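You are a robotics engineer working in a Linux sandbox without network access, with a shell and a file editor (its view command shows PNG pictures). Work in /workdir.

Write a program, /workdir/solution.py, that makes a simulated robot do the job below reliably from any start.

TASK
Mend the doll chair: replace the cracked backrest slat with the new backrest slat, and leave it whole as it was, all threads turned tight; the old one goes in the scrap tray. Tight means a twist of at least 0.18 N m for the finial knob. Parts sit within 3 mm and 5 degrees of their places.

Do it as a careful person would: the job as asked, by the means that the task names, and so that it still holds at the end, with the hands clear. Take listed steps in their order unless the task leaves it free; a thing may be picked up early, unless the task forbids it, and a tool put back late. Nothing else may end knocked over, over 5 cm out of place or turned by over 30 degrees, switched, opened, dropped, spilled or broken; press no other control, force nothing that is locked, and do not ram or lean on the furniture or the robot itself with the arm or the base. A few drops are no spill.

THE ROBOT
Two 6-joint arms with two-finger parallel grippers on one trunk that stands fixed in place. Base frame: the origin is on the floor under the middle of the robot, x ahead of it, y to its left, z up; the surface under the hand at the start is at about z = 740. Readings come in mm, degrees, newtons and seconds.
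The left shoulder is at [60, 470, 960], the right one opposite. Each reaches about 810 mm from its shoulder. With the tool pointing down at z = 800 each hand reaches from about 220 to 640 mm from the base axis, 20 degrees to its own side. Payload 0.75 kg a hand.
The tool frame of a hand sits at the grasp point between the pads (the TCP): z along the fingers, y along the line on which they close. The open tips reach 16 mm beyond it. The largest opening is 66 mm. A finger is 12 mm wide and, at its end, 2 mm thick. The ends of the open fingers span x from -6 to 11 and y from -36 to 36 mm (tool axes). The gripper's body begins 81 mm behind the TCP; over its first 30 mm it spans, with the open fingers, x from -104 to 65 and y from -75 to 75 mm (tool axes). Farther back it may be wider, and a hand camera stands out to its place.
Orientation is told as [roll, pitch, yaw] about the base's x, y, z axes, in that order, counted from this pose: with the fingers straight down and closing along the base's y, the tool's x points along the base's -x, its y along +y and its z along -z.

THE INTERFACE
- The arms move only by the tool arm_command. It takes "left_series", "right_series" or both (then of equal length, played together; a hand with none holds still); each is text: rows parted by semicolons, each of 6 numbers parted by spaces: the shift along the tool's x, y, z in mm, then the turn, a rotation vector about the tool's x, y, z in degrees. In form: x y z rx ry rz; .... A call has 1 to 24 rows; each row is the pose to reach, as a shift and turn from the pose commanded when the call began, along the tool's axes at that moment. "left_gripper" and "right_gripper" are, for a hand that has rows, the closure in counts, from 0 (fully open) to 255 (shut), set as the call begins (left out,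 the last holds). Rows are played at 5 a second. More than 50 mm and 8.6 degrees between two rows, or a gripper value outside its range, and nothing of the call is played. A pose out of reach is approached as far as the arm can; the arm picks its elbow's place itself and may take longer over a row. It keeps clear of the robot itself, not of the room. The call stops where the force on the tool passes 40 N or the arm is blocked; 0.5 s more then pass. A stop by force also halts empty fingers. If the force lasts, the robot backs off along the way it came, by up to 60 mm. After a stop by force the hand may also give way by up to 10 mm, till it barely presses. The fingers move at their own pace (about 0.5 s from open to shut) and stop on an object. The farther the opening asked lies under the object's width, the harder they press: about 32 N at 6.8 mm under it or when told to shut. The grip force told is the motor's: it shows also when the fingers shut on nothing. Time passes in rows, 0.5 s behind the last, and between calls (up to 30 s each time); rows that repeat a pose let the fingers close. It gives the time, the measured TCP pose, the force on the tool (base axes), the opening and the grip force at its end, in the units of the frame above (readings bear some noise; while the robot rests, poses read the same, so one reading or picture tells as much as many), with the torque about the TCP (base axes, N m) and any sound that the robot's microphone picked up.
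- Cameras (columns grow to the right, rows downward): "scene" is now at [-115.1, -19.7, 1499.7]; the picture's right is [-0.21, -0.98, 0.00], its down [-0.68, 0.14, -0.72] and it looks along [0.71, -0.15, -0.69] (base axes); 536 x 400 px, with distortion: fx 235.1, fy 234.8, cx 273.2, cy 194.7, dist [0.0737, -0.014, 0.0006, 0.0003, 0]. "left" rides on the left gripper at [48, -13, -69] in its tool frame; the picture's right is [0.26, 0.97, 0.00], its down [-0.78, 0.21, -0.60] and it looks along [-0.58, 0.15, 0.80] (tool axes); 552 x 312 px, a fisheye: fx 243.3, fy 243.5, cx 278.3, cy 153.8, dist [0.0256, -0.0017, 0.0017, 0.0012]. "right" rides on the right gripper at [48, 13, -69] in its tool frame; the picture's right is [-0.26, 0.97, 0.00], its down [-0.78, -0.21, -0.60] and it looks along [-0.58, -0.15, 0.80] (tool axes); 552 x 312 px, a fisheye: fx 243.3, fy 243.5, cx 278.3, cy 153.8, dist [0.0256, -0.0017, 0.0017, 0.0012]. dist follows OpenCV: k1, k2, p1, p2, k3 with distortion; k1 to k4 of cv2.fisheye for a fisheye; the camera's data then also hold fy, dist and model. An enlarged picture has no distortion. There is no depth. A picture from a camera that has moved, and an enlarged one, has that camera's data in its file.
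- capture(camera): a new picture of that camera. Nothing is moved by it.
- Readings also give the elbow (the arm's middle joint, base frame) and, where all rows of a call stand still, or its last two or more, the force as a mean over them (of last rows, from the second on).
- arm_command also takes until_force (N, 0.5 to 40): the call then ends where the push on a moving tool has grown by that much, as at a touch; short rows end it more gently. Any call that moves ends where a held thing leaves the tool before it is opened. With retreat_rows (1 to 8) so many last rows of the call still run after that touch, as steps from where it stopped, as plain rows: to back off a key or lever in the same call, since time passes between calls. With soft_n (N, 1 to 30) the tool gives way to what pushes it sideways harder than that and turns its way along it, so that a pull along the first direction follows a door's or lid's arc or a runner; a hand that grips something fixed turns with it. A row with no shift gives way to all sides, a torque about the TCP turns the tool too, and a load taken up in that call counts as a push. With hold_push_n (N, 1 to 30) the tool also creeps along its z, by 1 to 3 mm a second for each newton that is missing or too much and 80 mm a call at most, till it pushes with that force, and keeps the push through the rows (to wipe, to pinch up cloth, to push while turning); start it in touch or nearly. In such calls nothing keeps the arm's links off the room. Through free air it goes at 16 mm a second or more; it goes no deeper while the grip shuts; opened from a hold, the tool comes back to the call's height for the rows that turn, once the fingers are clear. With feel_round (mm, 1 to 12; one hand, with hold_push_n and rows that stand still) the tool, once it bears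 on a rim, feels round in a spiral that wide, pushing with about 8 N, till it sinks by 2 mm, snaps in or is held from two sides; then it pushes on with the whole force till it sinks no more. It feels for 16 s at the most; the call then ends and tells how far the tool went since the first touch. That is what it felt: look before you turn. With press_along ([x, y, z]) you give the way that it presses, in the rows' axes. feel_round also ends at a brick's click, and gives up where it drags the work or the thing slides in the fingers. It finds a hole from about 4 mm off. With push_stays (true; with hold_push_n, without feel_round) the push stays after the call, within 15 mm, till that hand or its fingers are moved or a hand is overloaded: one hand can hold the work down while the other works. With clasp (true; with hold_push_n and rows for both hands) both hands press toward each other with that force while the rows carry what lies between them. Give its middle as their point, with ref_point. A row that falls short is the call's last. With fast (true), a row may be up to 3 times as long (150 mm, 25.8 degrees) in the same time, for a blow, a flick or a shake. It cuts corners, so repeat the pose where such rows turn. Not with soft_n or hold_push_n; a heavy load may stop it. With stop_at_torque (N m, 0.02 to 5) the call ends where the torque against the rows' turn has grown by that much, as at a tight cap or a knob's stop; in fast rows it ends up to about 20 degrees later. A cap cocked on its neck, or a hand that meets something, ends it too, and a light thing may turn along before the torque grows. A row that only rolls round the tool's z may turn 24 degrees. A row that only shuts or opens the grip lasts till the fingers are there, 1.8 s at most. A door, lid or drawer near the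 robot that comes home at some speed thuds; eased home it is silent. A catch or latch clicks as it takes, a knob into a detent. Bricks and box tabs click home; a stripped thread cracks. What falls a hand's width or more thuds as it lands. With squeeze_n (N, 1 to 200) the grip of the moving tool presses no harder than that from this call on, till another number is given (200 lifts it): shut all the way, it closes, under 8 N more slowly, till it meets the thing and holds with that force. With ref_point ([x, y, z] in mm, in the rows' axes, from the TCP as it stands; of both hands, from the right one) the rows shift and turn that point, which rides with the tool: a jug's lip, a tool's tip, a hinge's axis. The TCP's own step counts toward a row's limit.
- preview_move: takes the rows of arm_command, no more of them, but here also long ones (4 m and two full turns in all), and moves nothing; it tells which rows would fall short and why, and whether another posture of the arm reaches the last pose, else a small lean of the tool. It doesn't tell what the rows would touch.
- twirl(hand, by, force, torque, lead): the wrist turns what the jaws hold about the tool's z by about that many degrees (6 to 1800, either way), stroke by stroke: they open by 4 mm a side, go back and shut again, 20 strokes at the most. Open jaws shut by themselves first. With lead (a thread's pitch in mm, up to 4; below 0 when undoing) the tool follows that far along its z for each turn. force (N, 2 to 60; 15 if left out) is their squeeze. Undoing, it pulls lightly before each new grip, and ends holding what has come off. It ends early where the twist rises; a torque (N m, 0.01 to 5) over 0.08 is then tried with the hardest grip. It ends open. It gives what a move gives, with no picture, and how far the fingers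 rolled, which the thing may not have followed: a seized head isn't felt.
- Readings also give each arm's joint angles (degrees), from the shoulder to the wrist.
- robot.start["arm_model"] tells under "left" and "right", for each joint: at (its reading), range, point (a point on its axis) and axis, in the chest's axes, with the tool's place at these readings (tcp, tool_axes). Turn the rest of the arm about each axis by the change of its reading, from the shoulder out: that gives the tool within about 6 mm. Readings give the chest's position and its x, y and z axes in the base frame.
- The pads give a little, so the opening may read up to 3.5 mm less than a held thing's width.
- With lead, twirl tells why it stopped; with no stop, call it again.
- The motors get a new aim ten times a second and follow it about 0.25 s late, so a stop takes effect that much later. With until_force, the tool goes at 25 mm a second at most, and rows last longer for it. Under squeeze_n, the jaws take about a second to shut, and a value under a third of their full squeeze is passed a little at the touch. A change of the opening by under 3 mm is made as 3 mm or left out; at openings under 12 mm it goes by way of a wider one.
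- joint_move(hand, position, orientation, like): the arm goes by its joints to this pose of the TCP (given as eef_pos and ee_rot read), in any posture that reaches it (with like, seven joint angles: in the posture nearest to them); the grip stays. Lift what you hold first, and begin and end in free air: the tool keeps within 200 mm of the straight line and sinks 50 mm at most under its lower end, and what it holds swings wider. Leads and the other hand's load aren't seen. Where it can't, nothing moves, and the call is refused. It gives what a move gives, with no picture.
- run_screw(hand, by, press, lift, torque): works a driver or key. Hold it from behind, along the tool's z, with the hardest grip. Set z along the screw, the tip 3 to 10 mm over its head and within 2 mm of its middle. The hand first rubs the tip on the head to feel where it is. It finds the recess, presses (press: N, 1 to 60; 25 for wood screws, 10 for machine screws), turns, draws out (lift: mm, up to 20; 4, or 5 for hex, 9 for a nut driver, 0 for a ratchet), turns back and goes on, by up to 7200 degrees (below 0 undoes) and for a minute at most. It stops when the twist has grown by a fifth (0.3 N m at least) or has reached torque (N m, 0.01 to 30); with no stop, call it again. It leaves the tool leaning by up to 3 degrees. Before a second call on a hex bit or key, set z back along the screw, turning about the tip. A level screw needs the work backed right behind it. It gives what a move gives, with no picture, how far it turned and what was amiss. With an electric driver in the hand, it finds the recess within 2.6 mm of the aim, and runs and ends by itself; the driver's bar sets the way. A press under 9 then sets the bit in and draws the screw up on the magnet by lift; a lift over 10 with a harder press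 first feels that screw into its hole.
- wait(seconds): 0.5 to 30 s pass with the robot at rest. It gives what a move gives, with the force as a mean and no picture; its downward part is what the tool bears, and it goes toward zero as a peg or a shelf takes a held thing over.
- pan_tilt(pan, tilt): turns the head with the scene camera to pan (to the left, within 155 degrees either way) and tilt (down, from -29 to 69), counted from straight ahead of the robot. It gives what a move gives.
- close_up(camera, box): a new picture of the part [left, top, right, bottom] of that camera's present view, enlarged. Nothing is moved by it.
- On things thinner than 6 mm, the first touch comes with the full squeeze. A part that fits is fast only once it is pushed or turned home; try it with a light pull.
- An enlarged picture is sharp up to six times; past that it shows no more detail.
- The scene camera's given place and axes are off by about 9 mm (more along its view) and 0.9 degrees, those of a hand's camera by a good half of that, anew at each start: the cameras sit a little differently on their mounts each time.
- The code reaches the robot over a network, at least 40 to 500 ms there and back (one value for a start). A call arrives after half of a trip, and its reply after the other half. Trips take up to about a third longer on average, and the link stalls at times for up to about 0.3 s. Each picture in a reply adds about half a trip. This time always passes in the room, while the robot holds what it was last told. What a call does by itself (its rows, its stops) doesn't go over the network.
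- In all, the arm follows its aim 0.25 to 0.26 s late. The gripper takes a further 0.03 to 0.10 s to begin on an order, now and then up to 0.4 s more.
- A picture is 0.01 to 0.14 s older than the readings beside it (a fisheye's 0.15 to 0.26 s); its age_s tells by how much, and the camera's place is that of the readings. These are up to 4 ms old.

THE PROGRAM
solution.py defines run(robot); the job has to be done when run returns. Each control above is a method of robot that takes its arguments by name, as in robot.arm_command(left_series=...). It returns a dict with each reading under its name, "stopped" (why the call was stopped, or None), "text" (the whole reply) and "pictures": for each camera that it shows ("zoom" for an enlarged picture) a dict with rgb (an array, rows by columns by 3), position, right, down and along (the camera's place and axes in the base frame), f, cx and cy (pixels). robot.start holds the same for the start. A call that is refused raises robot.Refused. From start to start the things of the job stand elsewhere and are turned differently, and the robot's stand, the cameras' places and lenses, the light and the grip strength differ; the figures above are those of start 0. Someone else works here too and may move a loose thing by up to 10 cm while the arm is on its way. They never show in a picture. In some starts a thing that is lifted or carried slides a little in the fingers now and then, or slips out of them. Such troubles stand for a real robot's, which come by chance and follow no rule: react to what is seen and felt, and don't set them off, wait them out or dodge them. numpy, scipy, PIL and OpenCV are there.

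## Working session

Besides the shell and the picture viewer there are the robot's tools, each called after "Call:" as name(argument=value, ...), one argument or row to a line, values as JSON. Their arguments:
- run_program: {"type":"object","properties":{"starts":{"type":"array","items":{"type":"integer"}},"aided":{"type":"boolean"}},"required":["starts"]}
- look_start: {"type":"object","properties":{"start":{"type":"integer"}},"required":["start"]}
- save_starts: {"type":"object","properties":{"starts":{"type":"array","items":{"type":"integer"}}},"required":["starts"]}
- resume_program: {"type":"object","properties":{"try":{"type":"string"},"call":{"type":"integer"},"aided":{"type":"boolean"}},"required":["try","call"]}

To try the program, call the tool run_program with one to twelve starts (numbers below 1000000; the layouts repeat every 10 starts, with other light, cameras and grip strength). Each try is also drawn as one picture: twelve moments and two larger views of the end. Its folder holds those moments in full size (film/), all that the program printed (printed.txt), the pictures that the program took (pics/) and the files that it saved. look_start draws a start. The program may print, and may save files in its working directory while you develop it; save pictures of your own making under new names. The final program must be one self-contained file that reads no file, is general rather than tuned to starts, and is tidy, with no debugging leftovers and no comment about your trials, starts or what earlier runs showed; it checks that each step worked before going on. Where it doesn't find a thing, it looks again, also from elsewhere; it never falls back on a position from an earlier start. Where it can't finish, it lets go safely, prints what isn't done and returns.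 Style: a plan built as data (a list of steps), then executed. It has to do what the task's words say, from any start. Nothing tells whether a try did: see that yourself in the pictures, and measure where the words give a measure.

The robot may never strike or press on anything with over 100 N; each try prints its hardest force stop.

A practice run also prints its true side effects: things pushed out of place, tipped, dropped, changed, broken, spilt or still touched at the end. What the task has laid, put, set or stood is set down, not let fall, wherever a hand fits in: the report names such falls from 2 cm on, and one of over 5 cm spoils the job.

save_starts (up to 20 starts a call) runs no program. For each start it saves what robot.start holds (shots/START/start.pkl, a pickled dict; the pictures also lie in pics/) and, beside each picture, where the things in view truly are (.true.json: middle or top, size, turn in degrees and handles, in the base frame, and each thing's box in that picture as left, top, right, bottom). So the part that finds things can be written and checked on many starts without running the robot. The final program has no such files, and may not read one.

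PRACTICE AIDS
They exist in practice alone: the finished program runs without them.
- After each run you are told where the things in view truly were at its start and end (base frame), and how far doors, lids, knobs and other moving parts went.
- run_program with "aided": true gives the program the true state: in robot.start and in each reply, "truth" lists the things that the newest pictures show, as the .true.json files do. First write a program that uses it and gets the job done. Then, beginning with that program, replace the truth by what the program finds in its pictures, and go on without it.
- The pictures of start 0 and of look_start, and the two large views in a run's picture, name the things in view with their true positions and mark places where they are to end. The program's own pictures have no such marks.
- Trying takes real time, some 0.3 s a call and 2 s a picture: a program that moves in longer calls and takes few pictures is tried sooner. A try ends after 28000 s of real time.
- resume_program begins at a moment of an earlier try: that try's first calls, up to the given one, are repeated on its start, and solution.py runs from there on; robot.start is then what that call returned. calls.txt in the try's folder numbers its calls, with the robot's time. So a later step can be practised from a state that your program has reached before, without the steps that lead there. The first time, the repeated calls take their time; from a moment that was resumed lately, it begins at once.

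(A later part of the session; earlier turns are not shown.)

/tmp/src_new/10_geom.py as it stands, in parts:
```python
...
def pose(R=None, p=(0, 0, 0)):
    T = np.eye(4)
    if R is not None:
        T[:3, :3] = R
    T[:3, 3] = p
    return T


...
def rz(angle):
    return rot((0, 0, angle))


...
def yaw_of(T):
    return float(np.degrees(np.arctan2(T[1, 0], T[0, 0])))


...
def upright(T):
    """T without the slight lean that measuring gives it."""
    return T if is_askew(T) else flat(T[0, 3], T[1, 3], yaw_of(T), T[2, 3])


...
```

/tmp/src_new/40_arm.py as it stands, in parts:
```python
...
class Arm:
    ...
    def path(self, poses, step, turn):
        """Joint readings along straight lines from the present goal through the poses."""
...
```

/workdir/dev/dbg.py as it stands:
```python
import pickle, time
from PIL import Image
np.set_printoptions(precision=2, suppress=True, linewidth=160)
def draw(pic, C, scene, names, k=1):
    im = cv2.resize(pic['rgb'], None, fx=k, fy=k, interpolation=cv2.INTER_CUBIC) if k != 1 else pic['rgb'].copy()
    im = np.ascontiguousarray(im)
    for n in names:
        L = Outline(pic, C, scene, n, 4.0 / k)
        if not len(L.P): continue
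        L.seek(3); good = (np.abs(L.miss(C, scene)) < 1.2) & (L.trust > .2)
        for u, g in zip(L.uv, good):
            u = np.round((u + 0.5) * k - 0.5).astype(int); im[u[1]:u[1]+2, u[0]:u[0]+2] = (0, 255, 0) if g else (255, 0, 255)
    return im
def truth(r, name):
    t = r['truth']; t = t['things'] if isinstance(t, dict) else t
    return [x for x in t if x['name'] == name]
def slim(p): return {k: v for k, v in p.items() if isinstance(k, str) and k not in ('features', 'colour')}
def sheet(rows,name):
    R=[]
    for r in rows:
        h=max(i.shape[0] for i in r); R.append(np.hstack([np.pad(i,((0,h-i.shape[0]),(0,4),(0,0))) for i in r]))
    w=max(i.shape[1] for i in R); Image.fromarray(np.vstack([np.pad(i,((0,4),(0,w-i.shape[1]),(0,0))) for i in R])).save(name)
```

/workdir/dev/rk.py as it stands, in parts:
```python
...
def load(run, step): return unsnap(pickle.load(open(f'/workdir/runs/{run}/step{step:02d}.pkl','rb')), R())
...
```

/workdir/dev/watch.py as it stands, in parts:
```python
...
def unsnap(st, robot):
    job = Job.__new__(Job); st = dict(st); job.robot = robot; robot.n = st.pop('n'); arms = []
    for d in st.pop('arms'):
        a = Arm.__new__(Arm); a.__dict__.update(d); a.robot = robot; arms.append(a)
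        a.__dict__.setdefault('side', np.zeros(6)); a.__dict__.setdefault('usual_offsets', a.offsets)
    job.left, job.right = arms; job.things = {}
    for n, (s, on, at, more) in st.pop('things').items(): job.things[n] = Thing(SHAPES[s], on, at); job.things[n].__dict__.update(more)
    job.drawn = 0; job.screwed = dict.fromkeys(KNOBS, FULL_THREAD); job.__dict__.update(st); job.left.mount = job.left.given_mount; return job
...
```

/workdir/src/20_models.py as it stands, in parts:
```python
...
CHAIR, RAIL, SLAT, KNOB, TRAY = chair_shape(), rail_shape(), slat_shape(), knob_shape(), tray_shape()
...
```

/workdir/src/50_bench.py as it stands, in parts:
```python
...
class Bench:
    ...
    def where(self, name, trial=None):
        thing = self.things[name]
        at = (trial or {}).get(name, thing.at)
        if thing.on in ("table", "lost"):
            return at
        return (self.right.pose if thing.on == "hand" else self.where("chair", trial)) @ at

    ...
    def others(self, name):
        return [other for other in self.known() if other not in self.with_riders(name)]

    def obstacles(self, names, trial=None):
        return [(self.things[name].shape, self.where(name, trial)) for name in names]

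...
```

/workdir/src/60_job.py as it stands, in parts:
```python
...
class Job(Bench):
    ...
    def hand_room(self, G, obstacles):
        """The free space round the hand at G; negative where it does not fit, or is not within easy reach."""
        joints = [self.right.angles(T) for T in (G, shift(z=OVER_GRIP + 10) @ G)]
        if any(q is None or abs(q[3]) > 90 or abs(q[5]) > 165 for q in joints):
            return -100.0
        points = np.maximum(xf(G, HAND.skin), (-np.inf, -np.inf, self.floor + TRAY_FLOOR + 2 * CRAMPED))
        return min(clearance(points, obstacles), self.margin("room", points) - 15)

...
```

Call:
run_program(
  starts=[100,101,102,103,104,105,106,107,108,109],
)

```text
start 100: the program ran to its end; ended at 1065 s after 533 calls; force stops 0; side effects: none; picture: runs/066_start100/film.png
truly, at the start (base frame, mm): doll chair middle [397.0, -81.0, 864.0], turned -111.0 degrees; backrest slat middle [297.0, -301.0, 763.0], turned -79.0 degrees; backrest slat middle [457.0, -104.0, 937.0], turned -111.0 degrees; crest rail middle [457.0, -104.0, 977.0], turned -111.0 degrees; finial knob middle [483.0, -33.0, 998.0], turned -111.0 degrees; finial knob middle [430.0, -174.0, 998.0], turned -111.0 degrees; cracked backrest slat middle [457.0, -104.0, 891.0], turned -111.0 degrees; doll scrap top [522.0, -321.0, 744.0], turned -97.0 degrees; scrap tray middle [522.0, -321.0, 755.0], turned -97.0 degrees; short spacer middle [322.0, 302.0, 750.0], turned 0.0 degrees
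truly, at the end (base frame, mm): doll chair middle [396.0, -87.0, 864.0], turned -110.0 degrees; backrest slat middle [456.0, -110.0, 891.0], turned -110.0 degrees; backrest slat middle [456.0, -109.0, 937.0], turned -110.0 degrees; crest rail middle [457.0, -110.0, 977.0], turned -110.0 degrees; finial knob middle [482.0, -39.0, 998.0], turned -167.0 degrees; finial knob middle [431.0, -180.0, 998.0], turned 163.0 degrees; cracked backrest slat middle [520.0, -320.0, 767.0], turned 173.0 degrees; doll scrap top [522.0, -321.0, 744.0], turned -97.0 degrees; long spacer middle [348.0, 373.0, 750.0], turned -180.0 degrees; short spacer middle [322.0, 302.0, 750.0], turned 0.0 degrees; long spacer middle [346.0, 444.0, 750.0], turned 1.0 degrees; scrap tray middle [522.0, -321.0, 755.0], turned -97.0 degrees; short spacer middle [414.0, 301.0, 750.0], turned 2.0 degrees; long spacer middle [484.0, 372.0, 750.0], turned -1.0 degrees; long spacer middle [482.0, 443.0, 750.0], turned 179.0 degrees; short spacer middle [506.0, 302.0, 750.0], turned -1.0 degrees
done: find the chair
done: learn how the right arm's readings err
done: find the cracked slat, the new slat and the scrap tray
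done: turn the chair toward both hands
done: unscrew the left knob
done: lay the left knob aside
done: unscrew the right knob
done: lay the right knob aside
done: lay the rail aside
done: lay the sound slat aside
done: put the cracked slat in the scrap tray
done: fit the new slat
done: put the sound slat back
done: put the rail back
done: put the right knob back
done: tighten the right knob
done: put the left knob back
done: tighten the left knob
done: put the chair back where it stood
done: clear the hands

start 101: the program ran to its end; ended at 1162 s after 526 calls; force stops 0; side effects: none; picture: runs/066_start101/film.png
truly, at the start (base frame, mm): doll chair middle [382.0, -89.0, 864.0], turned -58.0 degrees; backrest slat middle [338.0, -323.0, 763.0], turned -64.0 degrees; backrest slat middle [437.0, -56.0, 937.0], turned -58.0 degrees; crest rail middle [437.0, -56.0, 977.0], turned -58.0 degrees; finial knob middle [397.0, 8.0, 998.0], turned -58.0 degrees; finial knob middle [476.0, -120.0, 998.0], turned -58.0 degrees; cracked backrest slat middle [437.0, -56.0, 891.0], turned -58.0 degrees; doll scrap top [503.0, -326.0, 744.0], turned -82.0 degrees; long spacer middle [346.0, 444.0, 750.0], turned 1.0 degrees; long spacer middle [348.0, 373.0, 750.0], turned -180.0 degrees; short spacer middle [322.0, 302.0, 750.0], turned 0.0 degrees; long spacer middle [482.0, 443.0, 750.0], turned 179.0 degrees
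truly, at the end (base frame, mm): doll chair middle [372.0, -101.0, 864.0], turned -59.0 degrees; backrest slat middle [426.0, -68.0, 891.0], turned -59.0 degrees; backrest slat middle [426.0, -68.0, 937.0], turned -59.0 degrees; crest rail middle [426.0, -69.0, 977.0], turned -59.0 degrees; finial knob middle [387.0, -4.0, 998.0], turned -104.0 degrees; finial knob middle [465.0, -132.0, 998.0], turned -144.0 degrees; cracked backrest slat middle [501.0, -326.0, 767.0], turned -172.0 degrees; doll scrap top [503.0, -326.0, 744.0], turned -82.0 degrees; long spacer middle [348.0, 373.0, 750.0], turned -180.0 degrees; short spacer middle [322.0, 302.0, 750.0], turned 0.0 degrees; scrap tray middle [503.0, -326.0, 755.0], turned -82.0 degrees; long spacer middle [346.0, 444.0, 750.0], turned 1.0 degrees; short spacer middle [414.0, 301.0, 750.0], turned 2.0 degrees; long spacer middle [484.0, 372.0, 750.0], turned -1.0 degrees; long spacer middle [482.0, 443.0, 750.0], turned 179.0 degrees; short spacer middle [506.0, 302.0, 750.0], turned -1.0 degrees
done: find the chair
done: learn how the right arm's readings err
done: find the cracked slat, the new slat and the scrap tray
done: turn the chair toward both hands
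done: unscrew the left knob
done: lay the left knob aside
done: unscrew the right knob
done: lay the right knob aside
done: lay the rail aside
done: lay the sound slat aside
done: put the cracked slat in the scrap tray
done: fit the new slat
done: put the sound slat back
done: put the rail back
done: put the right knob back
done: tighten the right knob
done: put the left knob back
done: tighten the left knob
done: put the chair back where it stood
done: clear the hands

start 102: the program ran to its end; ended at 1107 s after 559 calls; force stops 0; side effects: none; picture: runs/066_start102/film.png
truly, at the start (base frame, mm): doll chair middle [387.0, -103.0, 864.0], turned -80.0 degrees; backrest slat middle [318.0, -327.0, 763.0], turned -103.0 degrees; backrest slat middle [450.0, -92.0, 937.0], turned -80.0 degrees; crest rail middle [450.0, -92.0, 977.0], turned -80.0 degrees; finial knob middle [437.0, -18.0, 998.0], turned -80.0 degrees; finial knob middle [463.0, -166.0, 998.0], turned -80.0 degrees; cracked backrest slat middle [450.0, -92.0, 891.0], turned -80.0 degrees; doll scrap top [478.0, -355.0, 744.0], turned -55.0 degrees; scrap tray middle [478.0, -355.0, 755.0], turned -55.0 degrees
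truly, at the end (base frame, mm): doll chair middle [389.0, -106.0, 864.0], turned -79.0 degrees; backrest slat middle [452.0, -95.0, 891.0], turned -79.0 degrees; backrest slat middle [451.0, -94.0, 937.0], turned -79.0 degrees; crest rail middle [451.0, -95.0, 977.0], turned -79.0 degrees; finial knob middle [438.0, -21.0, 998.0], turned -121.0 degrees; finial knob middle [465.0, -168.0, 998.0], turned -170.0 degrees; cracked backrest slat middle [482.0, -354.0, 767.0], turned -145.0 degrees; doll scrap top [478.0, -355.0, 744.0], turned -55.0 degrees; scrap tray middle [478.0, -355.0, 755.0], turned -55.0 degrees; long spacer middle [348.0, 373.0, 750.0], turned -180.0 degrees; short spacer middle [322.0, 302.0, 750.0], turned 0.0 degrees; long spacer middle [346.0, 444.0, 750.0], turned 1.0 degrees; short spacer middle [414.0, 301.0, 750.0], turned 2.0 degrees; long spacer middle [484.0, 372.0, 750.0], turned -1.0 degrees; long spacer middle [482.0, 443.0, 750.0], turned 179.0 degrees; short spacer middle [506.0, 302.0, 750.0], turned -1.0 degrees
done: find the chair
done: learn how the right arm's readings err
done: find the cracked slat, the new slat and the scrap tray
done: turn the chair toward both hands
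done: unscrew the left knob
done: lay the left knob aside
done: unscrew the right knob
done: lay the right knob aside
done: lay the rail aside
done: lay the sound slat aside
done: put the cracked slat in the scrap tray
done: fit the new slat
done: put the sound slat back
could not put the rail back: the rail is not where it should be
done: put the rail back
done: put the right knob back
done: tighten the right knob
done: put the left knob back
done: tighten the left knob
done: put the chair back where it stood
done: clear the hands

start 103: the program ran to its end; ended at 1224 s after 607 calls; force stops 0; side effects: none; picture: runs/066_start103/film.png
truly, at the start (base frame, mm): doll chair middle [361.0, -61.0, 864.0], turned -87.0 degrees; backrest slat middle [361.0, -267.0, 763.0], turned -56.0 degrees; backrest slat middle [425.0, -58.0, 937.0], turned -87.0 degrees; crest rail middle [425.0, -58.0, 977.0], turned -87.0 degrees; finial knob middle [421.0, 16.0, 998.0], turned -87.0 degrees; finial knob middle [428.0, -133.0, 998.0], turned -87.0 degrees; cracked backrest slat middle [425.0, -58.0, 891.0], turned -87.0 degrees; doll scrap top [537.0, -359.0, 744.0], turned -124.0 degrees; short spacer middle [322.0, 302.0, 750.0], turned 0.0 degrees
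truly, at the end (base frame, mm): doll chair middle [365.0, -63.0, 864.0], turned -87.0 degrees; backrest slat middle [429.0, -59.0, 891.0], turned -87.0 degrees; backrest slat middle [429.0, -59.0, 937.0], turned -87.0 degrees; crest rail middle [428.0, -60.0, 977.0], turned -87.0 degrees; finial knob middle [425.0, 15.0, 998.0], turned -146.0 degrees; finial knob middle [433.0, -134.0, 998.0], turned -174.0 degrees; cracked backrest slat middle [536.0, -359.0, 767.0], turned -33.0 degrees; long spacer middle [348.0, 373.0, 750.0], turned -180.0 degrees; scrap tray middle [537.0, -359.0, 755.0], turned -124.0 degrees; short spacer middle [322.0, 302.0, 750.0], turned 0.0 degrees; long spacer middle [346.0, 444.0, 750.0], turned 1.0 degrees; short spacer middle [414.0, 301.0, 750.0], turned 2.0 degrees; long spacer middle [484.0, 372.0, 750.0], turned -1.0 degrees; long spacer middle [482.0, 443.0, 750.0], turned 179.0 degrees; short spacer middle [506.0, 302.0, 750.0], turned -1.0 degrees
done: find the chair
done: learn how the right arm's readings err
done: find the cracked slat, the new slat and the scrap tray
done: turn the chair toward both hands
done: unscrew the left knob
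done: lay the left knob aside
done: unscrew the right knob
done: lay the right knob aside
done: lay the rail aside
done: lay the sound slat aside
done: put the cracked slat in the scrap tray
done: fit the new slat
could not put the sound slat back: the right arm was stopped: stopped in row 9 (right hand): the held thing left the tool; the commanded pose is now the measured one
done: put the sound slat back
done: put the rail back
done: put the right knob back
done: tighten the right knob
done: put the left knob back
done: tighten the left knob
done: put the chair back where it stood
done: clear the hands

start 104: the program ran to its end; ended at 1084 s after 538 calls; force stops 0; side effects: none; picture: runs/066_start104/film.png
truly, at the start (base frame, mm): doll chair middle [387.0, -49.0, 864.0], turned -115.0 degrees; backrest slat middle [341.0, -322.0, 763.0], turned -59.0 degrees; backrest slat middle [445.0, -76.0, 937.0], turned -115.0 degrees; crest rail middle [445.0, -76.0, 977.0], turned -115.0 degrees; finial knob middle [477.0, -8.0, 998.0], turned -115.0 degrees; finial knob middle [413.0, -144.0, 998.0], turned -115.0 degrees; cracked backrest slat middle [445.0, -76.0, 891.0], turned -115.0 degrees; doll scrap top [508.0, -353.0, 744.0], turned -99.0 degrees; long spacer middle [346.0, 444.0, 750.0], turned 1.0 degrees; long spacer middle [348.0, 373.0, 750.0], turned -180.0 degrees; scrap tray middle [508.0, -353.0, 755.0], turned -99.0 degrees; short spacer middle [322.0, 302.0, 750.0], turned 0.0 degrees; long spacer middle [482.0, 443.0, 750.0], turned 179.0 degrees
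truly, at the end (base frame, mm): doll chair middle [387.0, -52.0, 864.0], turned -115.0 degrees; backrest slat middle [446.0, -78.0, 891.0], turned -115.0 degrees; backrest slat middle [445.0, -78.0, 937.0], turned -115.0 degrees; crest rail middle [444.0, -78.0, 977.0], turned -115.0 degrees; finial knob middle [477.0, -11.0, 998.0], turned -158.0 degrees; finial knob middle [413.0, -147.0, 998.0], turned 158.0 degrees; cracked backrest slat middle [508.0, -351.0, 767.0], turned -9.0 degrees; doll scrap top [508.0, -353.0, 744.0], turned -99.0 degrees; scrap tray middle [508.0, -353.0, 755.0], turned -99.0 degrees; long spacer middle [348.0, 373.0, 750.0], turned -180.0 degrees; short spacer middle [322.0, 302.0, 750.0], turned 0.0 degrees; long spacer middle [346.0, 444.0, 750.0], turned 1.0 degrees; short spacer middle [414.0, 301.0, 750.0], turned 2.0 degrees; long spacer middle [484.0, 372.0, 750.0], turned -1.0 degrees; long spacer middle [482.0, 443.0, 750.0], turned 179.0 degrees; short spacer middle [506.0, 302.0, 750.0], turned -1.0 degrees
done: find the chair
done: learn how the right arm's readings err
done: find the cracked slat, the new slat and the scrap tray
done: turn the chair toward both hands
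done: unscrew the left knob
done: lay the left knob aside
done: unscrew the right knob
done: lay the right knob aside
done: lay the rail aside
done: lay the sound slat aside
done: put the cracked slat in the scrap tray
done: fit the new slat
done: put the sound slat back
done: put the rail back
done: put the right knob back
done: tighten the right knob
done: put the left knob back
done: tighten the left knob
done: put the chair back where it stood
done: clear the hands

start 105: the program ran to its end; ended at 1042 s after 551 calls; force stops 0; side effects: none; picture: runs/066_start105/film.png
truly, at the start (base frame, mm): doll chair middle [420.0, -95.0, 864.0], turned -89.0 degrees; backrest slat middle [308.0, -325.0, 763.0], turned -85.0 degrees; backrest slat middle [484.0, -94.0, 937.0], turned -89.0 degrees; crest rail middle [484.0, -94.0, 977.0], turned -89.0 degrees; finial knob middle [482.0, -19.0, 998.0], turned -89.0 degrees; finial knob middle [485.0, -169.0, 998.0], turned -89.0 degrees; cracked backrest slat middle [484.0, -94.0, 891.0], turned -89.0 degrees; doll scrap top [530.0, -344.0, 744.0], turned -107.0 degrees; long spacer middle [346.0, 444.0, 750.0], turned 1.0 degrees; long spacer middle [348.0, 373.0, 750.0], turned -180.0 degrees; short spacer middle [322.0, 302.0, 750.0], turned 0.0 degrees
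truly, at the end (base frame, mm): doll chair middle [418.0, -96.0, 864.0], turned -88.0 degrees; backrest slat middle [481.0, -95.0, 891.0], turned -88.0 degrees; backrest slat middle [482.0, -94.0, 937.0], turned -88.0 degrees; crest rail middle [482.0, -94.0, 977.0], turned -89.0 degrees; finial knob middle [480.0, -20.0, 998.0], turned -133.0 degrees; finial knob middle [484.0, -169.0, 998.0], turned -173.0 degrees; cracked backrest slat middle [533.0, -341.0, 767.0], turned -16.0 degrees; long spacer middle [348.0, 373.0, 750.0], turned -180.0 degrees; short spacer middle [322.0, 302.0, 750.0], turned 0.0 degrees; scrap tray middle [530.0, -344.0, 755.0], turned -107.0 degrees; long spacer middle [346.0, 444.0, 750.0], turned 1.0 degrees; short spacer middle [414.0, 301.0, 750.0], turned 2.0 degrees; long spacer middle [484.0, 372.0, 750.0], turned -1.0 degrees; long spacer middle [482.0, 443.0, 750.0], turned 179.0 degrees; short spacer middle [506.0, 302.0, 750.0], turned -1.0 degrees
done: find the chair
done: learn how the right arm's readings err
done: find the cracked slat, the new slat and the scrap tray
done: turn the chair toward both hands
done: unscrew the left knob
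done: lay the left knob aside
done: unscrew the right knob
done: lay the right knob aside
done: lay the rail aside
done: lay the sound slat aside
done: put the cracked slat in the scrap tray
done: fit the new slat
done: put the sound slat back
done: put the rail back
done: put the right knob back
done: tighten the right knob
done: put the left knob back
done: tighten the left knob
done: put the chair back where it stood
done: clear the hands

start 106: the program ran to its end; ended at 958 s after 539 calls; force stops 0; side effects: none; picture: runs/066_start106/film.png
truly, at the start (base frame, mm): doll chair middle [360.0, -76.0, 864.0], turned -98.0 degrees; backrest slat middle [296.0, -308.0, 763.0], turned -70.0 degrees; backrest slat middle [423.0, -85.0, 937.0], turned -98.0 degrees; crest rail middle [423.0, -85.0, 977.0], turned -98.0 degrees; finial knob middle [434.0, -11.0, 998.0], turned -98.0 degrees; finial knob middle [413.0, -159.0, 998.0], turned -98.0 degrees; cracked backrest slat middle [423.0, -85.0, 891.0], turned -98.0 degrees; doll scrap top [481.0, -325.0, 744.0], turned -71.0 degrees
truly, at the end (base frame, mm): doll chair middle [359.0, -79.0, 864.0], turned -98.0 degrees; backrest slat middle [423.0, -87.0, 891.0], turned -98.0 degrees; backrest slat middle [423.0, -87.0, 937.0], turned -98.0 degrees; crest rail middle [422.0, -87.0, 977.0], turned -98.0 degrees; finial knob middle [434.0, -14.0, 998.0], turned -158.0 degrees; finial knob middle [412.0, -162.0, 998.0], turned 176.0 degrees; cracked backrest slat middle [482.0, -322.0, 767.0], turned -161.0 degrees; doll scrap top [481.0, -325.0, 744.0], turned -71.0 degrees; scrap tray middle [481.0, -325.0, 755.0], turned -71.0 degrees; long spacer middle [348.0,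 373.0, 750.0], turned -180.0 degrees; short spacer middle [322.0, 302.0, 750.0], turned 0.0 degrees; long spacer middle [346.0, 444.0, 750.0], turned 1.0 degrees; short spacer middle [414.0, 301.0, 750.0], turned 2.0 degrees; long spacer middle [484.0, 372.0, 750.0], turned -1.0 degrees; long spacer middle [482.0, 443.0, 750.0], turned 179.0 degrees; short spacer middle [506.0, 302.0, 750.0], turned -1.0 degrees
done: find the chair
done: learn how the right arm's readings err
done: find the cracked slat, the new slat and the scrap tray
done: turn the chair toward both hands
done: unscrew the left knob
done: lay the left knob aside
done: unscrew the right knob
done: lay the right knob aside
done: lay the rail aside
done: lay the sound slat aside
done: put the cracked slat in the scrap tray
done: fit the new slat
done: put the sound slat back
done: put the rail back
done: put the right knob back
done: tighten the right knob
done: put the left knob back
done: tighten the left knob
done: put the chair back where it stood
done: clear the hands

start 107: the program ran to its end; ended at 1187 s after 574 calls; force stops 0; side effects: none; picture: runs/066_start107/film.png
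truly, at the start (base frame, mm): doll chair middle [394.0, -81.0, 864.0], turned -67.0 degrees; backrest slat middle [332.0, -313.0, 763.0], turned -88.0 degrees; backrest slat middle [453.0, -56.0, 937.0], turned -67.0 degrees; crest rail middle [453.0, -56.0, 977.0], turned -67.0 degrees; finial knob middle [423.0, 13.0, 998.0], turned -67.0 degrees; finial knob middle [482.0, -124.0, 998.0], turned -67.0 degrees; cracked backrest slat middle [453.0, -56.0, 891.0], turned -67.0 degrees; doll scrap top [481.0, -308.0, 744.0], turned -79.0 degrees; scrap tray middle [481.0, -308.0, 755.0], turned -79.0 degrees; short spacer middle [322.0, 302.0, 750.0], turned 0.0 degrees
truly, at the end (base frame, mm): doll chair middle [390.0, -87.0, 864.0], turned -67.0 degrees; backrest slat middle [448.0, -61.0, 891.0], turned 113.0 degrees; backrest slat middle [449.0, -63.0, 937.0], turned -67.0 degrees; crest rail middle [449.0, -61.0, 977.0], turned -67.0 degrees; finial knob middle [419.0, 7.0, 998.0], turned 146.0 degrees; finial knob middle [478.0, -131.0, 998.0], turned -152.0 degrees; cracked backrest slat middle [478.0, -306.0, 767.0], turned -169.0 degrees; doll scrap top [481.0, -308.0, 744.0], turned -79.0 degrees; long spacer middle [348.0, 373.0, 750.0], turned -180.0 degrees; scrap tray middle [481.0, -308.0, 755.0], turned -79.0 degrees; short spacer middle [322.0, 302.0, 750.0], turned 0.0 degrees; long spacer middle [346.0, 444.0, 750.0], turned 1.0 degrees; short spacer middle [414.0, 301.0, 750.0], turned 2.0 degrees; long spacer middle [484.0, 372.0, 750.0], turned -1.0 degrees; long spacer middle [482.0, 443.0, 750.0], turned 179.0 degrees; short spacer middle [506.0, 302.0, 750.0], turned -1.0 degrees
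done: find the chair
done: learn how the right arm's readings err
done: find the cracked slat, the new slat and the scrap tray
done: turn the chair toward both hands
done: unscrew the left knob
done: lay the left knob aside
done: unscrew the right knob
done: lay the right knob aside
done: lay the rail aside
done: lay the sound slat aside
done: put the cracked slat in the scrap tray
done: fit the new slat
done: put the sound slat back
done: put the rail back
done: put the right knob back
done: tighten the right knob
could not put the left knob back: the left knob is not where it should be
could not put the left knob back: the left knob lies otherwise than it seemed from above
done: put the left knob back
done: tighten the left knob
done: put the chair back where it stood
done: clear the hands

start 108: the program ran to its end; ended at 941 s after 526 calls; force stops 0; side effects: none; picture: runs/066_start108/film.png
truly, at the start (base frame, mm): doll chair middle [412.0, -93.0, 864.0], turned -107.0 degrees; backrest slat middle [310.0, -315.0, 763.0], turned -96.0 degrees; backrest slat middle [474.0, -112.0, 937.0], turned -107.0 degrees; crest rail middle [474.0, -112.0, 977.0], turned -107.0 degrees; finial knob middle [495.0, -40.0, 998.0], turned -107.0 degrees; finial knob middle [452.0, -183.0, 998.0], turned -107.0 degrees; cracked backrest slat middle [474.0, -112.0, 891.0], turned -107.0 degrees; doll scrap top [477.0, -303.0, 744.0], turned -97.0 degrees; long spacer middle [346.0, 444.0, 750.0], turned 1.0 degrees; long spacer middle [348.0, 373.0, 750.0], turned -180.0 degrees
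truly, at the end (base frame, mm): doll chair middle [415.0, -96.0, 864.0], turned -107.0 degrees; backrest slat middle [477.0, -115.0, 891.0], turned -107.0 degrees; backrest slat middle [477.0, -114.0, 937.0], turned -107.0 degrees; crest rail middle [476.0, -114.0, 977.0], turned -107.0 degrees; finial knob middle [498.0, -43.0, 998.0], turned -145.0 degrees; finial knob middle [455.0, -186.0, 998.0], turned 168.0 degrees; cracked backrest slat middle [481.0, -301.0, 767.0], turned -8.0 degrees; doll scrap top [477.0, -303.0, 744.0], turned -97.0 degrees; long spacer middle [348.0, 373.0, 750.0], turned -180.0 degrees; short spacer middle [322.0, 302.0, 750.0], turned 0.0 degrees; scrap tray middle [477.0, -303.0, 755.0], turned -97.0 degrees; long spacer middle [346.0, 444.0, 750.0], turned 1.0 degrees; short spacer middle [414.0, 301.0, 750.0], turned 2.0 degrees; long spacer middle [484.0, 372.0, 750.0], turned -1.0 degrees; long spacer middle [482.0, 443.0, 750.0], turned 179.0 degrees; short spacer middle [506.0, 302.0, 750.0], turned -1.0 degrees
done: find the chair
done: learn how the right arm's readings err
done: find the cracked slat, the new slat and the scrap tray
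done: turn the chair toward both hands
done: unscrew the left knob
done: lay the left knob aside
done: unscrew the right knob
done: lay the right knob aside
done: lay the rail aside
done: lay the sound slat aside
done: put the cracked slat in the scrap tray
done: fit the new slat
done: put the sound slat back
done: put the rail back
done: put the right knob back
done: tighten the right knob
done: put the left knob back
done: tighten the left knob
done: put the chair back where it stood
done: clear the hands

start 109: the program ran to its end; ended at 1048 s after 568 calls; force stops 0; side effects: none; picture: runs/066_start109/film.png
truly, at the start (base frame, mm): doll chair middle [365.0, -66.0, 864.0], turned -80.0 degrees; backrest slat middle [305.0, -254.0, 763.0], turned -104.0 degrees; backrest slat middle [428.0, -56.0, 937.0], turned -80.0 degrees; crest rail middle [428.0, -56.0, 977.0], turned -80.0 degrees; finial knob middle [415.0, 18.0, 998.0], turned -80.0 degrees; finial knob middle [440.0, -130.0, 998.0], turned -80.0 degrees; cracked backrest slat middle [428.0, -56.0, 891.0], turned -80.0 degrees; doll scrap top [486.0, -326.0, 744.0], turned -95.0 degrees; short spacer middle [322.0, 302.0, 750.0], turned 0.0 degrees
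truly, at the end (base frame, mm): doll chair middle [369.0, -71.0, 864.0], turned -80.0 degrees; backrest slat middle [432.0, -59.0, 891.0], turned 100.0 degrees; backrest slat middle [432.0, -59.0, 937.0], turned -80.0 degrees; crest rail middle [432.0, -60.0, 977.0], turned -80.0 degrees; finial knob middle [419.0, 14.0, 998.0], turned -121.0 degrees; finial knob middle [444.0, -134.0, 998.0], turned -168.0 degrees; cracked backrest slat middle [484.0, -322.0, 767.0], turned 175.0 degrees; doll scrap top [486.0, -326.0, 744.0], turned -95.0 degrees; long spacer middle [348.0, 373.0, 750.0], turned -180.0 degrees; scrap tray middle [486.0, -326.0, 755.0], turned -95.0 degrees; short spacer middle [322.0, 302.0, 750.0], turned 0.0 degrees; long spacer middle [346.0, 444.0, 750.0], turned 1.0 degrees; short spacer middle [414.0, 301.0, 750.0], turned 2.0 degrees; long spacer middle [484.0, 372.0, 750.0], turned -1.0 degrees; long spacer middle [482.0, 443.0, 750.0], turned 179.0 degrees; short spacer middle [506.0, 302.0, 750.0], turned -1.0 degrees
done: find the chair
done: learn how the right arm's readings err
done: find the cracked slat, the new slat and the scrap tray
done: turn the chair toward both hands
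done: unscrew the left knob
done: lay the left knob aside
done: unscrew the right knob
done: lay the right knob aside
done: lay the rail aside
done: lay the sound slat aside
done: put the cracked slat in the scrap tray
done: fit the new slat
done: put the sound slat back
done: put the rail back
done: put the right knob back
done: tighten the right knob
could not put the left knob back: the right arm was stopped: stopped in row 7 (right hand): the held thing left the tool; the commanded pose is now the measured one
done: put the left knob back
done: tighten the left knob
done: put the chair back where it stood
done: clear the hands
```

```bash
cd /workdir; cat dev/zooms.py; ls runs/066_start102/pics | sed -n '1,400p' | grep -v json | awk -F_ '$1>=295 && $1<=350' | tr '\n' ' '; echo; ls runs/066_start107/pics | grep -v json | awk -F_ '$1>=420 && $1<=500' | tr '\n' ' '
KEEP=1; (cat src/*.py dev/dbg.py; echo "STOP=0; RESUME=None; KEEP=1; DROPS=[]"; cat dev/watch.py) > /tmp/devsol.py
cat > /tmp/rooms.py <<'E'
import sys, pickle, glob
sys.path.insert(0,'/tmp')
from devsol import *
class R: n=0
for run in sorted(glob.glob('/workdir/runs/0[56]0_start*')):
    try: job=unsnap(pickle.load(open(run+'/step11.pkl','rb')),R())
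    except FileNotFoundError: continue
    T=upright(job.where('new slat')); obs=job.obstacles(job.others('new slat'))
    print(run[-11:], round(yaw_of(T)), [round(job.hand_room(T@pose(rz(t))@SLAT.grip,obs),1) for t in (0,180)])
E
echo; python3 /tmp/rooms.py
```

```text
import sys, glob; from PIL import Image
# zooms.py RUN call... : tiles the enlarged pictures of these calls into pics/s.png
run = sys.argv[1]; calls = [int(l.split()[0]) for l in open(f'/workdir/runs/{run}/calls.txt') if 'close_up' in l]
files = sorted(glob.glob(f'/workdir/runs/{run}/pics/*_zoom.png'), key=lambda f: int(f.split('/')[-1].split('_')[0]))
print(len(calls), len(files))
ims = [Image.open(files[calls.index(int(c))]) for c in sys.argv[2:]]
ims = [i.resize((int(i.width*.7), int(i.height*.7))) for i in ims]
x=y=h=0; pos=[]
for i in ims:
    if x+i.width>1400 and x: x=0; y+=h+3; h=0
    pos.append((x,y)); x+=i.width+3; h=max(h,i.height)
S=Image.new('RGB',(max(p[0]+i.width for p,i in zip(pos,ims)),y+h))
for p,i in zip(pos,ims): S.paste(i,p)
S.save('/workdir/pics/s.png')
295_zoom.png 296_zoom.png 297_zoom.png 300_zoom.png 303_zoom.png 311_zoom.png 312_zoom.png 313_zoom.png 322_zoom.png 323_zoom.png 324_zoom.png 329_zoom.png 330_zoom.png 331_zoom.png 334_zoom.png 335_zoom.png 336_zoom.png 340_zoom.png 341_zoom.png 342_zoom.png 344_zoom.png 347_zoom.png 348_zoom.png 
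420_zoom.png 422_zoom.png 423_zoom.png 424_zoom.png 430_zoom.png 434_zoom.png 435_zoom.png 439_zoom.png 440_zoom.png 445_zoom.png 448_zoom.png 451_zoom.png 454_zoom.png 458_zoom.png 461_zoom.png 464_zoom.png 484_zoom.png 485_zoom.png 486_zoom.png 487_zoom.png 489_zoom.png 492_zoom.png 493_zoom.png 499_zoom.png 
050_start80 -78 [np.float64(39.8), np.float64(79.4)]
050_start81 -65 [np.float64(34.6), np.float64(33.0)]
050_start82 -104 [np.float64(34.8), np.float64(32.8)]
050_start83 -57 [np.float64(24.0), np.float64(43.4)]
050_start84 -59 [np.float64(42.9), np.float64(40.5)]
050_start85 -84 [np.float64(55.5), np.float64(72.5)]
050_start86 -68 [np.float64(44.2), np.float64(43.1)]
050_start87 -89 [np.float64(20.2), np.float64(20.5)]
050_start88 -96 [np.float64(37.3), np.float64(36.7)]
050_start89 -101 [np.float64(0.0), np.float64(29.8)]
050_start90 -79 [np.float64(40.1), np.float64(78.4)]
050_start91 -65 [np.float64(36.0), np.float64(34.5)]
060_start92 -104 [np.float64(34.2), np.float64(32.1)]
060_start94 -59 [np.float64(42.7), np.float64(40.4)]
060_start95 -84 [np.float64(55.3), np.float64(73.8)]
060_start96 -68 [np.float64(41.4), np.float64(40.2)]
060_start97 -89 [np.float64(20.7), np.float64(20.9)]
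060_start98 -96 [np.float64(37.3), np.float64(36.9)]
060_start99 -101 [np.float64(0.0), np.float64(30.8)]
```

```bash
cd /workdir; python3 - <<'E'
from PIL import Image, ImageDraw
def sheet(items,out,k=.5):
    ims=[]
    for run,n in items:
        i=Image.open(f'runs/066_start{run}/pics/{n}_zoom.png').convert('RGB'); s=300/i.height; i=i.resize((int(i.width*s),300)); ImageDraw.Draw(i).text((4,4),f'{run}:{n}',fill=(255,255,0)); ims.append(i)
    x=y=0; pos=[]
    for i in ims:
        if x+i.width>1500 and x: x=0; y+=303
        pos.append((x,y)); x+=i.width+3
    S=Image.new('RGB',(1500,y+300))
    for p,i in zip(pos,ims): S.paste(i,p)
    S.save(out)
sheet([(102,344),(102,347),(102,348),(102,358),(102,361)][:3]+[(107,n) for n in (489,492,493)],'pics/s.png')
E
ls runs/066_start102/pics | grep -v json | awk -F_ '$1>=344 && $1<=400' | tr '\n' ' '; echo;  ls runs/066_start107/pics | grep -v json | awk -F_ '$1>=484 && $1<=540' | tr '\n' ' '; echo; sed -n '345,362p' runs/066_start102/calls.txt | tr '\n' ';'
```

```text
344_zoom.png 347_zoom.png 348_zoom.png 355_zoom.png 357_zoom.png 359_zoom.png 362_zoom.png 371_zoom.png 372_zoom.png 373_zoom.png 378_zoom.png 379_zoom.png 380_zoom.png 382_zoom.png 383_zoom.png 384_zoom.png 388_zoom.png 389_zoom.png 390_zoom.png 392_zoom.png 395_zoom.png 
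484_zoom.png 485_zoom.png 486_zoom.png 487_zoom.png 489_zoom.png 492_zoom.png 493_zoom.png 499_zoom.png 501_zoom.png 503_zoom.png 507_zoom.png 508_zoom.png 514_zoom.png 516_zoom.png 518_zoom.png 521_zoom.png 532_zoom.png 533_zoom.png 534_zoom.png 539_zoom.png 540_zoom.png 
345 693.3 s arm_command;346 693.6 s close_up;347 695.4 s arm_command;348 698.4 s arm_command;349 698.7 s close_up;350 701.6 s arm_command;351 704.4 s arm_command;352 705.9 s arm_command;353 708.5 s arm_command;354 714.1 s arm_command;355 715.6 s arm_command;356 715.9 s close_up;357 716.3 s close_up;358 716.6 s close_up;359 718.7 s arm_command;360 721.5 s arm_command;361 724.2 s arm_command;362 726.9 s arm_command;
```

View /workdir/pics/s.png

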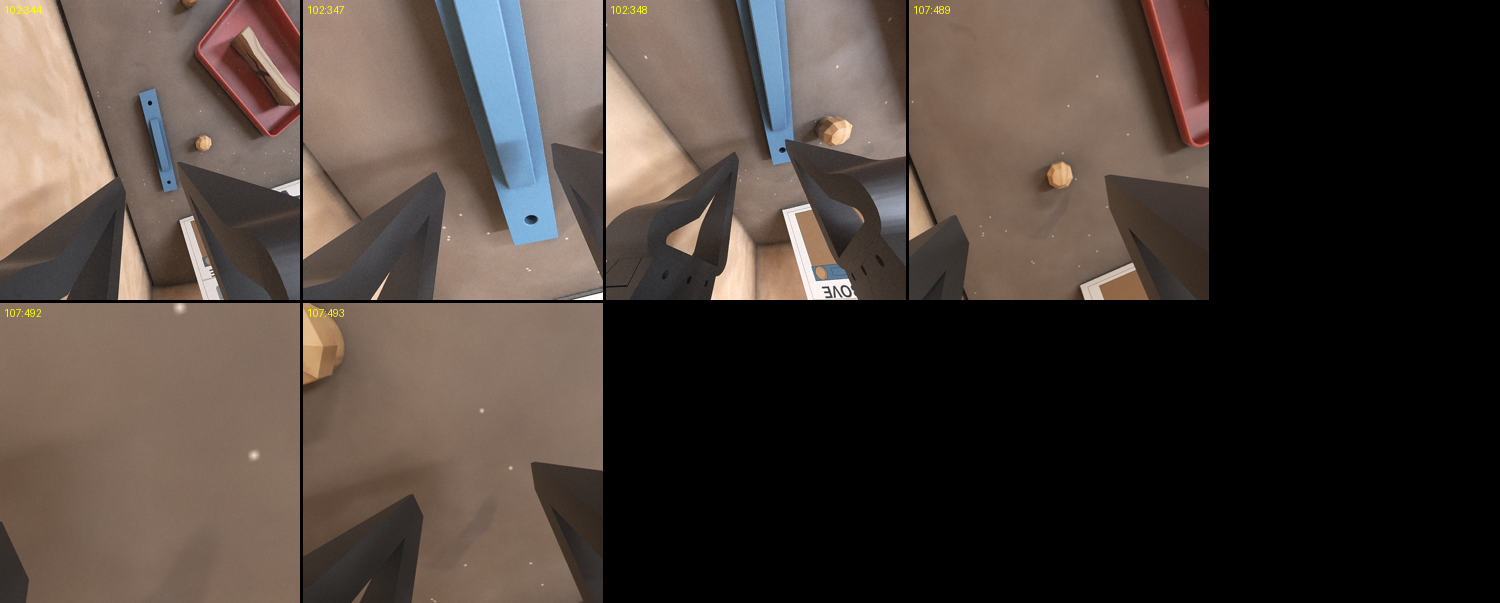

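View /workdir/runs/066_start109/film.png

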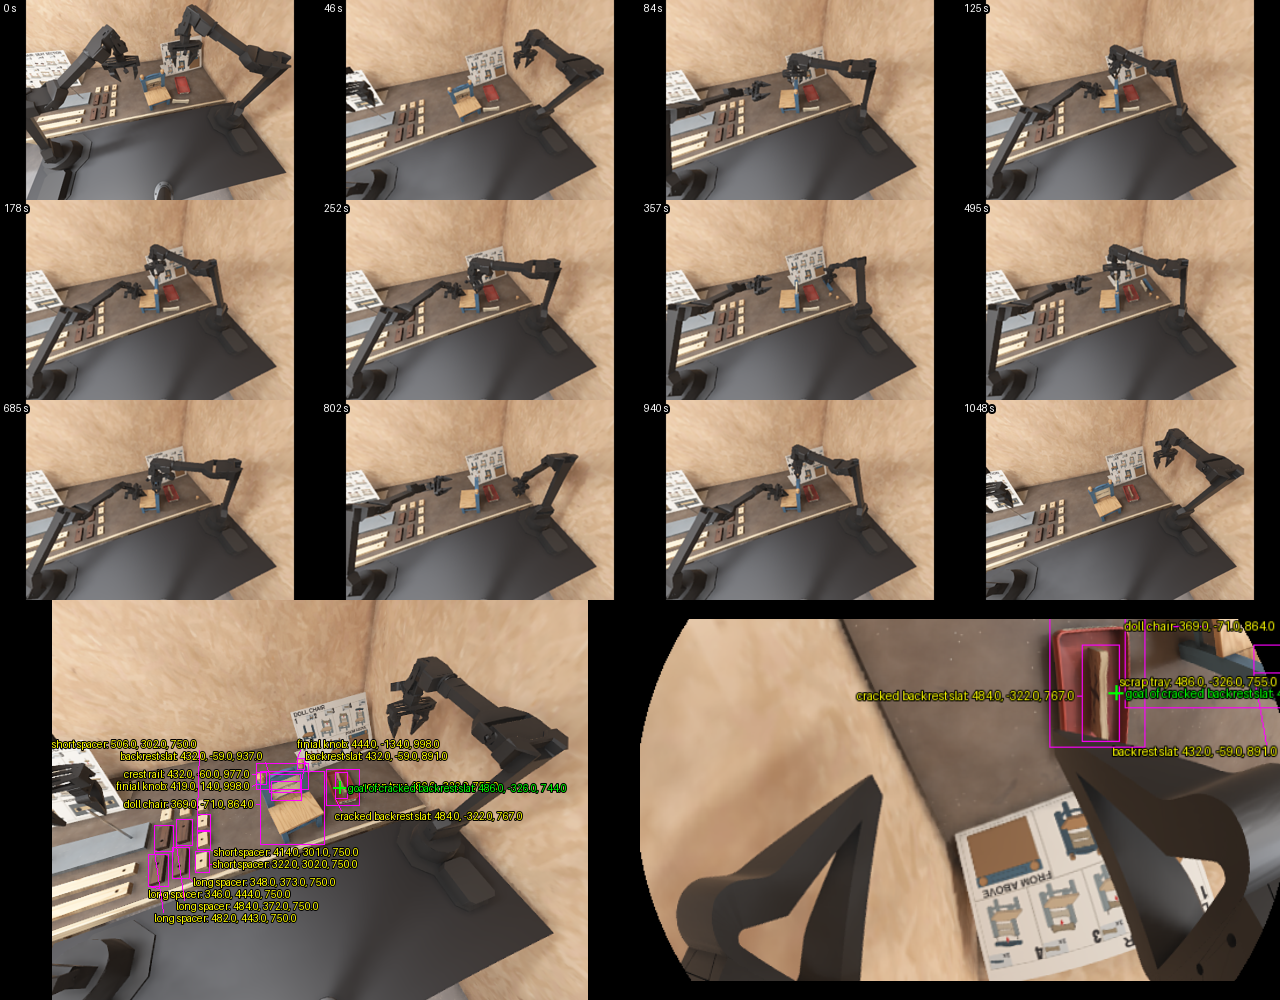

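```bash
cd /workdir; L=$(ls runs/066_start109/pics | grep -v json | grep zoom | sort -n | tail -12 | tr '\n' ' '); echo $L; python3 - <<'E'
from PIL import Image, ImageDraw
import glob,json
def sheet(items,out):
    ims=[]
    for run,n in items:
        i=Image.open(f'runs/066_start{run}/pics/{n}_zoom.png').convert('RGB'); s=300/i.height; i=i.resize((int(i.width*s),300)); ImageDraw.Draw(i).text((4,4),f'{run}:{n}',fill=(255,255,0)); ims.append(i)
    x=y=0; pos=[]
    for i in ims:
        if x+i.width>1500 and x: x=0; y+=303
        pos.append((x,y)); x+=i.width+3
    S=Image.new('RGB',(1500,y+300))
    for p,i in zip(pos,ims): S.paste(i,p)
    S.save(out)
last=sorted(int(f.split('/')[-1].split('_')[0]) for f in glob.glob('runs/066_start109/pics/*_zoom.png'))
sheet([(107,n) for n in (503,507,508,518,521)]+[(109,n) for n in last[-8:-4]],'pics/s.png')
E
```

```text
572_zoom.png 575_zoom.png 578_zoom.png 599_zoom.png 600_zoom.png 601_zoom.png 602_zoom.png 605_zoom.png 608_zoom.png 609_zoom.png 619_zoom.png 620_zoom.png
```

View /workdir/pics/s.png

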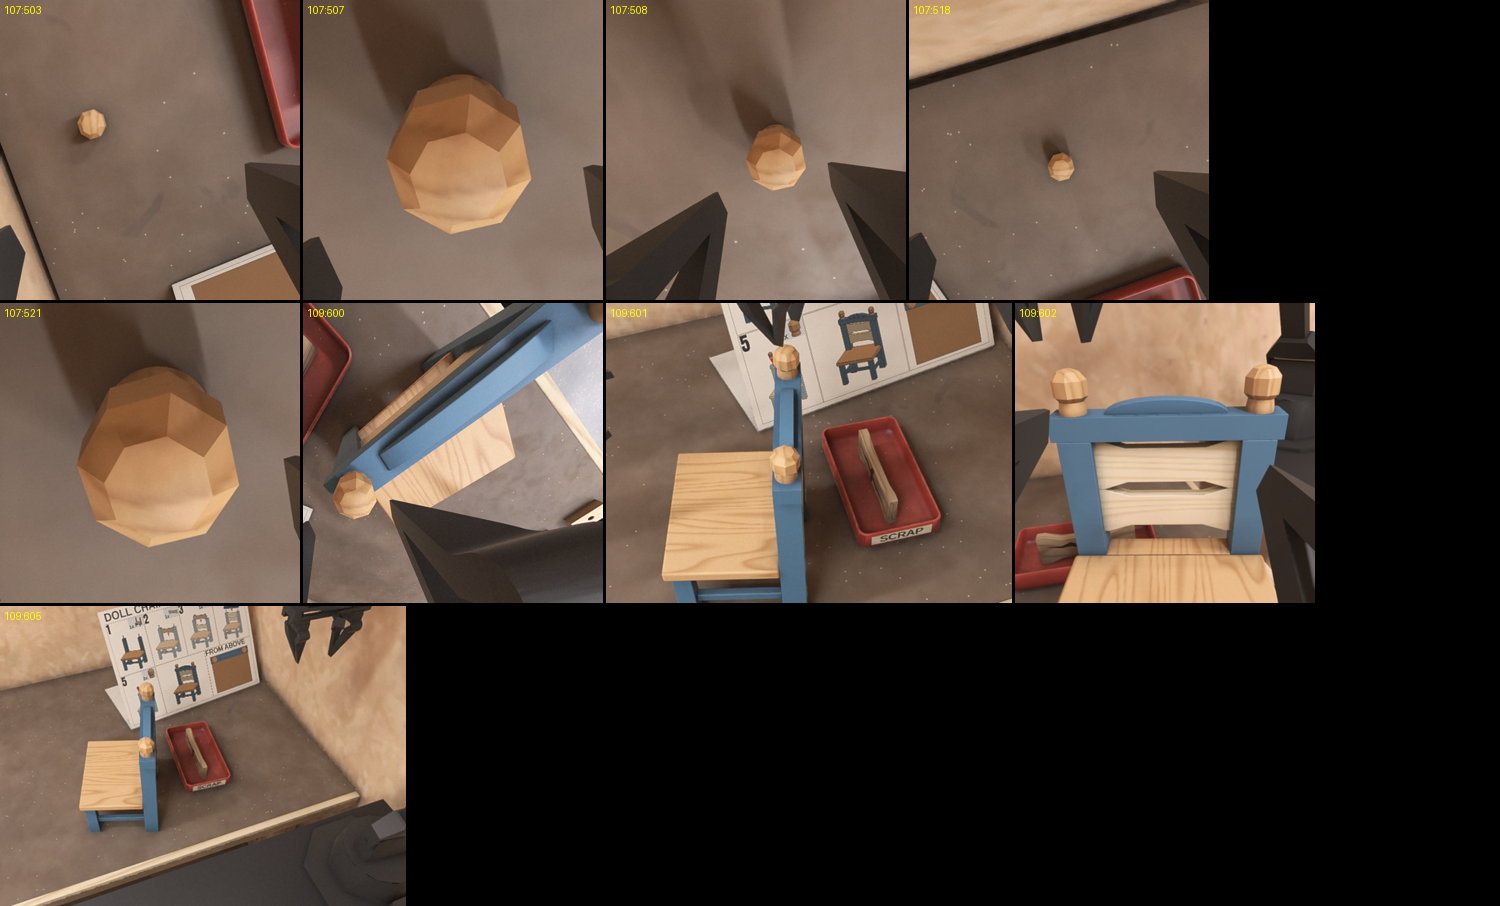

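```bash
cd /workdir; cmp solution.py runs/066_start100/solution.py && cmp solution.py <(cat src/*.py) && echo "same as tested clean build"; grep -n "open(\|pickle\|truth\|DEV\|imwrite\|\.save(\|import " solution.py; grep -n "print(" solution.py; python3 - <<'E'
import ast,re
s=open('/workdir/solution.py').read(); t=ast.parse(s)
names=[n.name for n in ast.walk(t) if isinstance(n,(ast.FunctionDef,ast.ClassDef))]+[x.id for n in t.body if isinstance(n,ast.Assign) for g in n.targets for x in ast.walk(g) if isinstance(x,ast.Name)]
print('unused:',[n for n in set(names) if len(re.findall(r'\b'+n+r'\b',s))<2 and n not in('run','__init__')])
E
grep -h "not tight\|^not done" runs/066_*/printed.txt | wc -l
```

```text
same as tested clean build
6:from itertools import product
8:import cv2
9:import numpy as np
10:from scipy.optimize import least_squares
11:from scipy.spatial import ConvexHull
12:from scipy.spatial.transform import Rotation
1898:        print(f"could not {words}: {trouble}")
1907:                print("done:", words)
1923:        print("not done:", words)
unused: []
0
```

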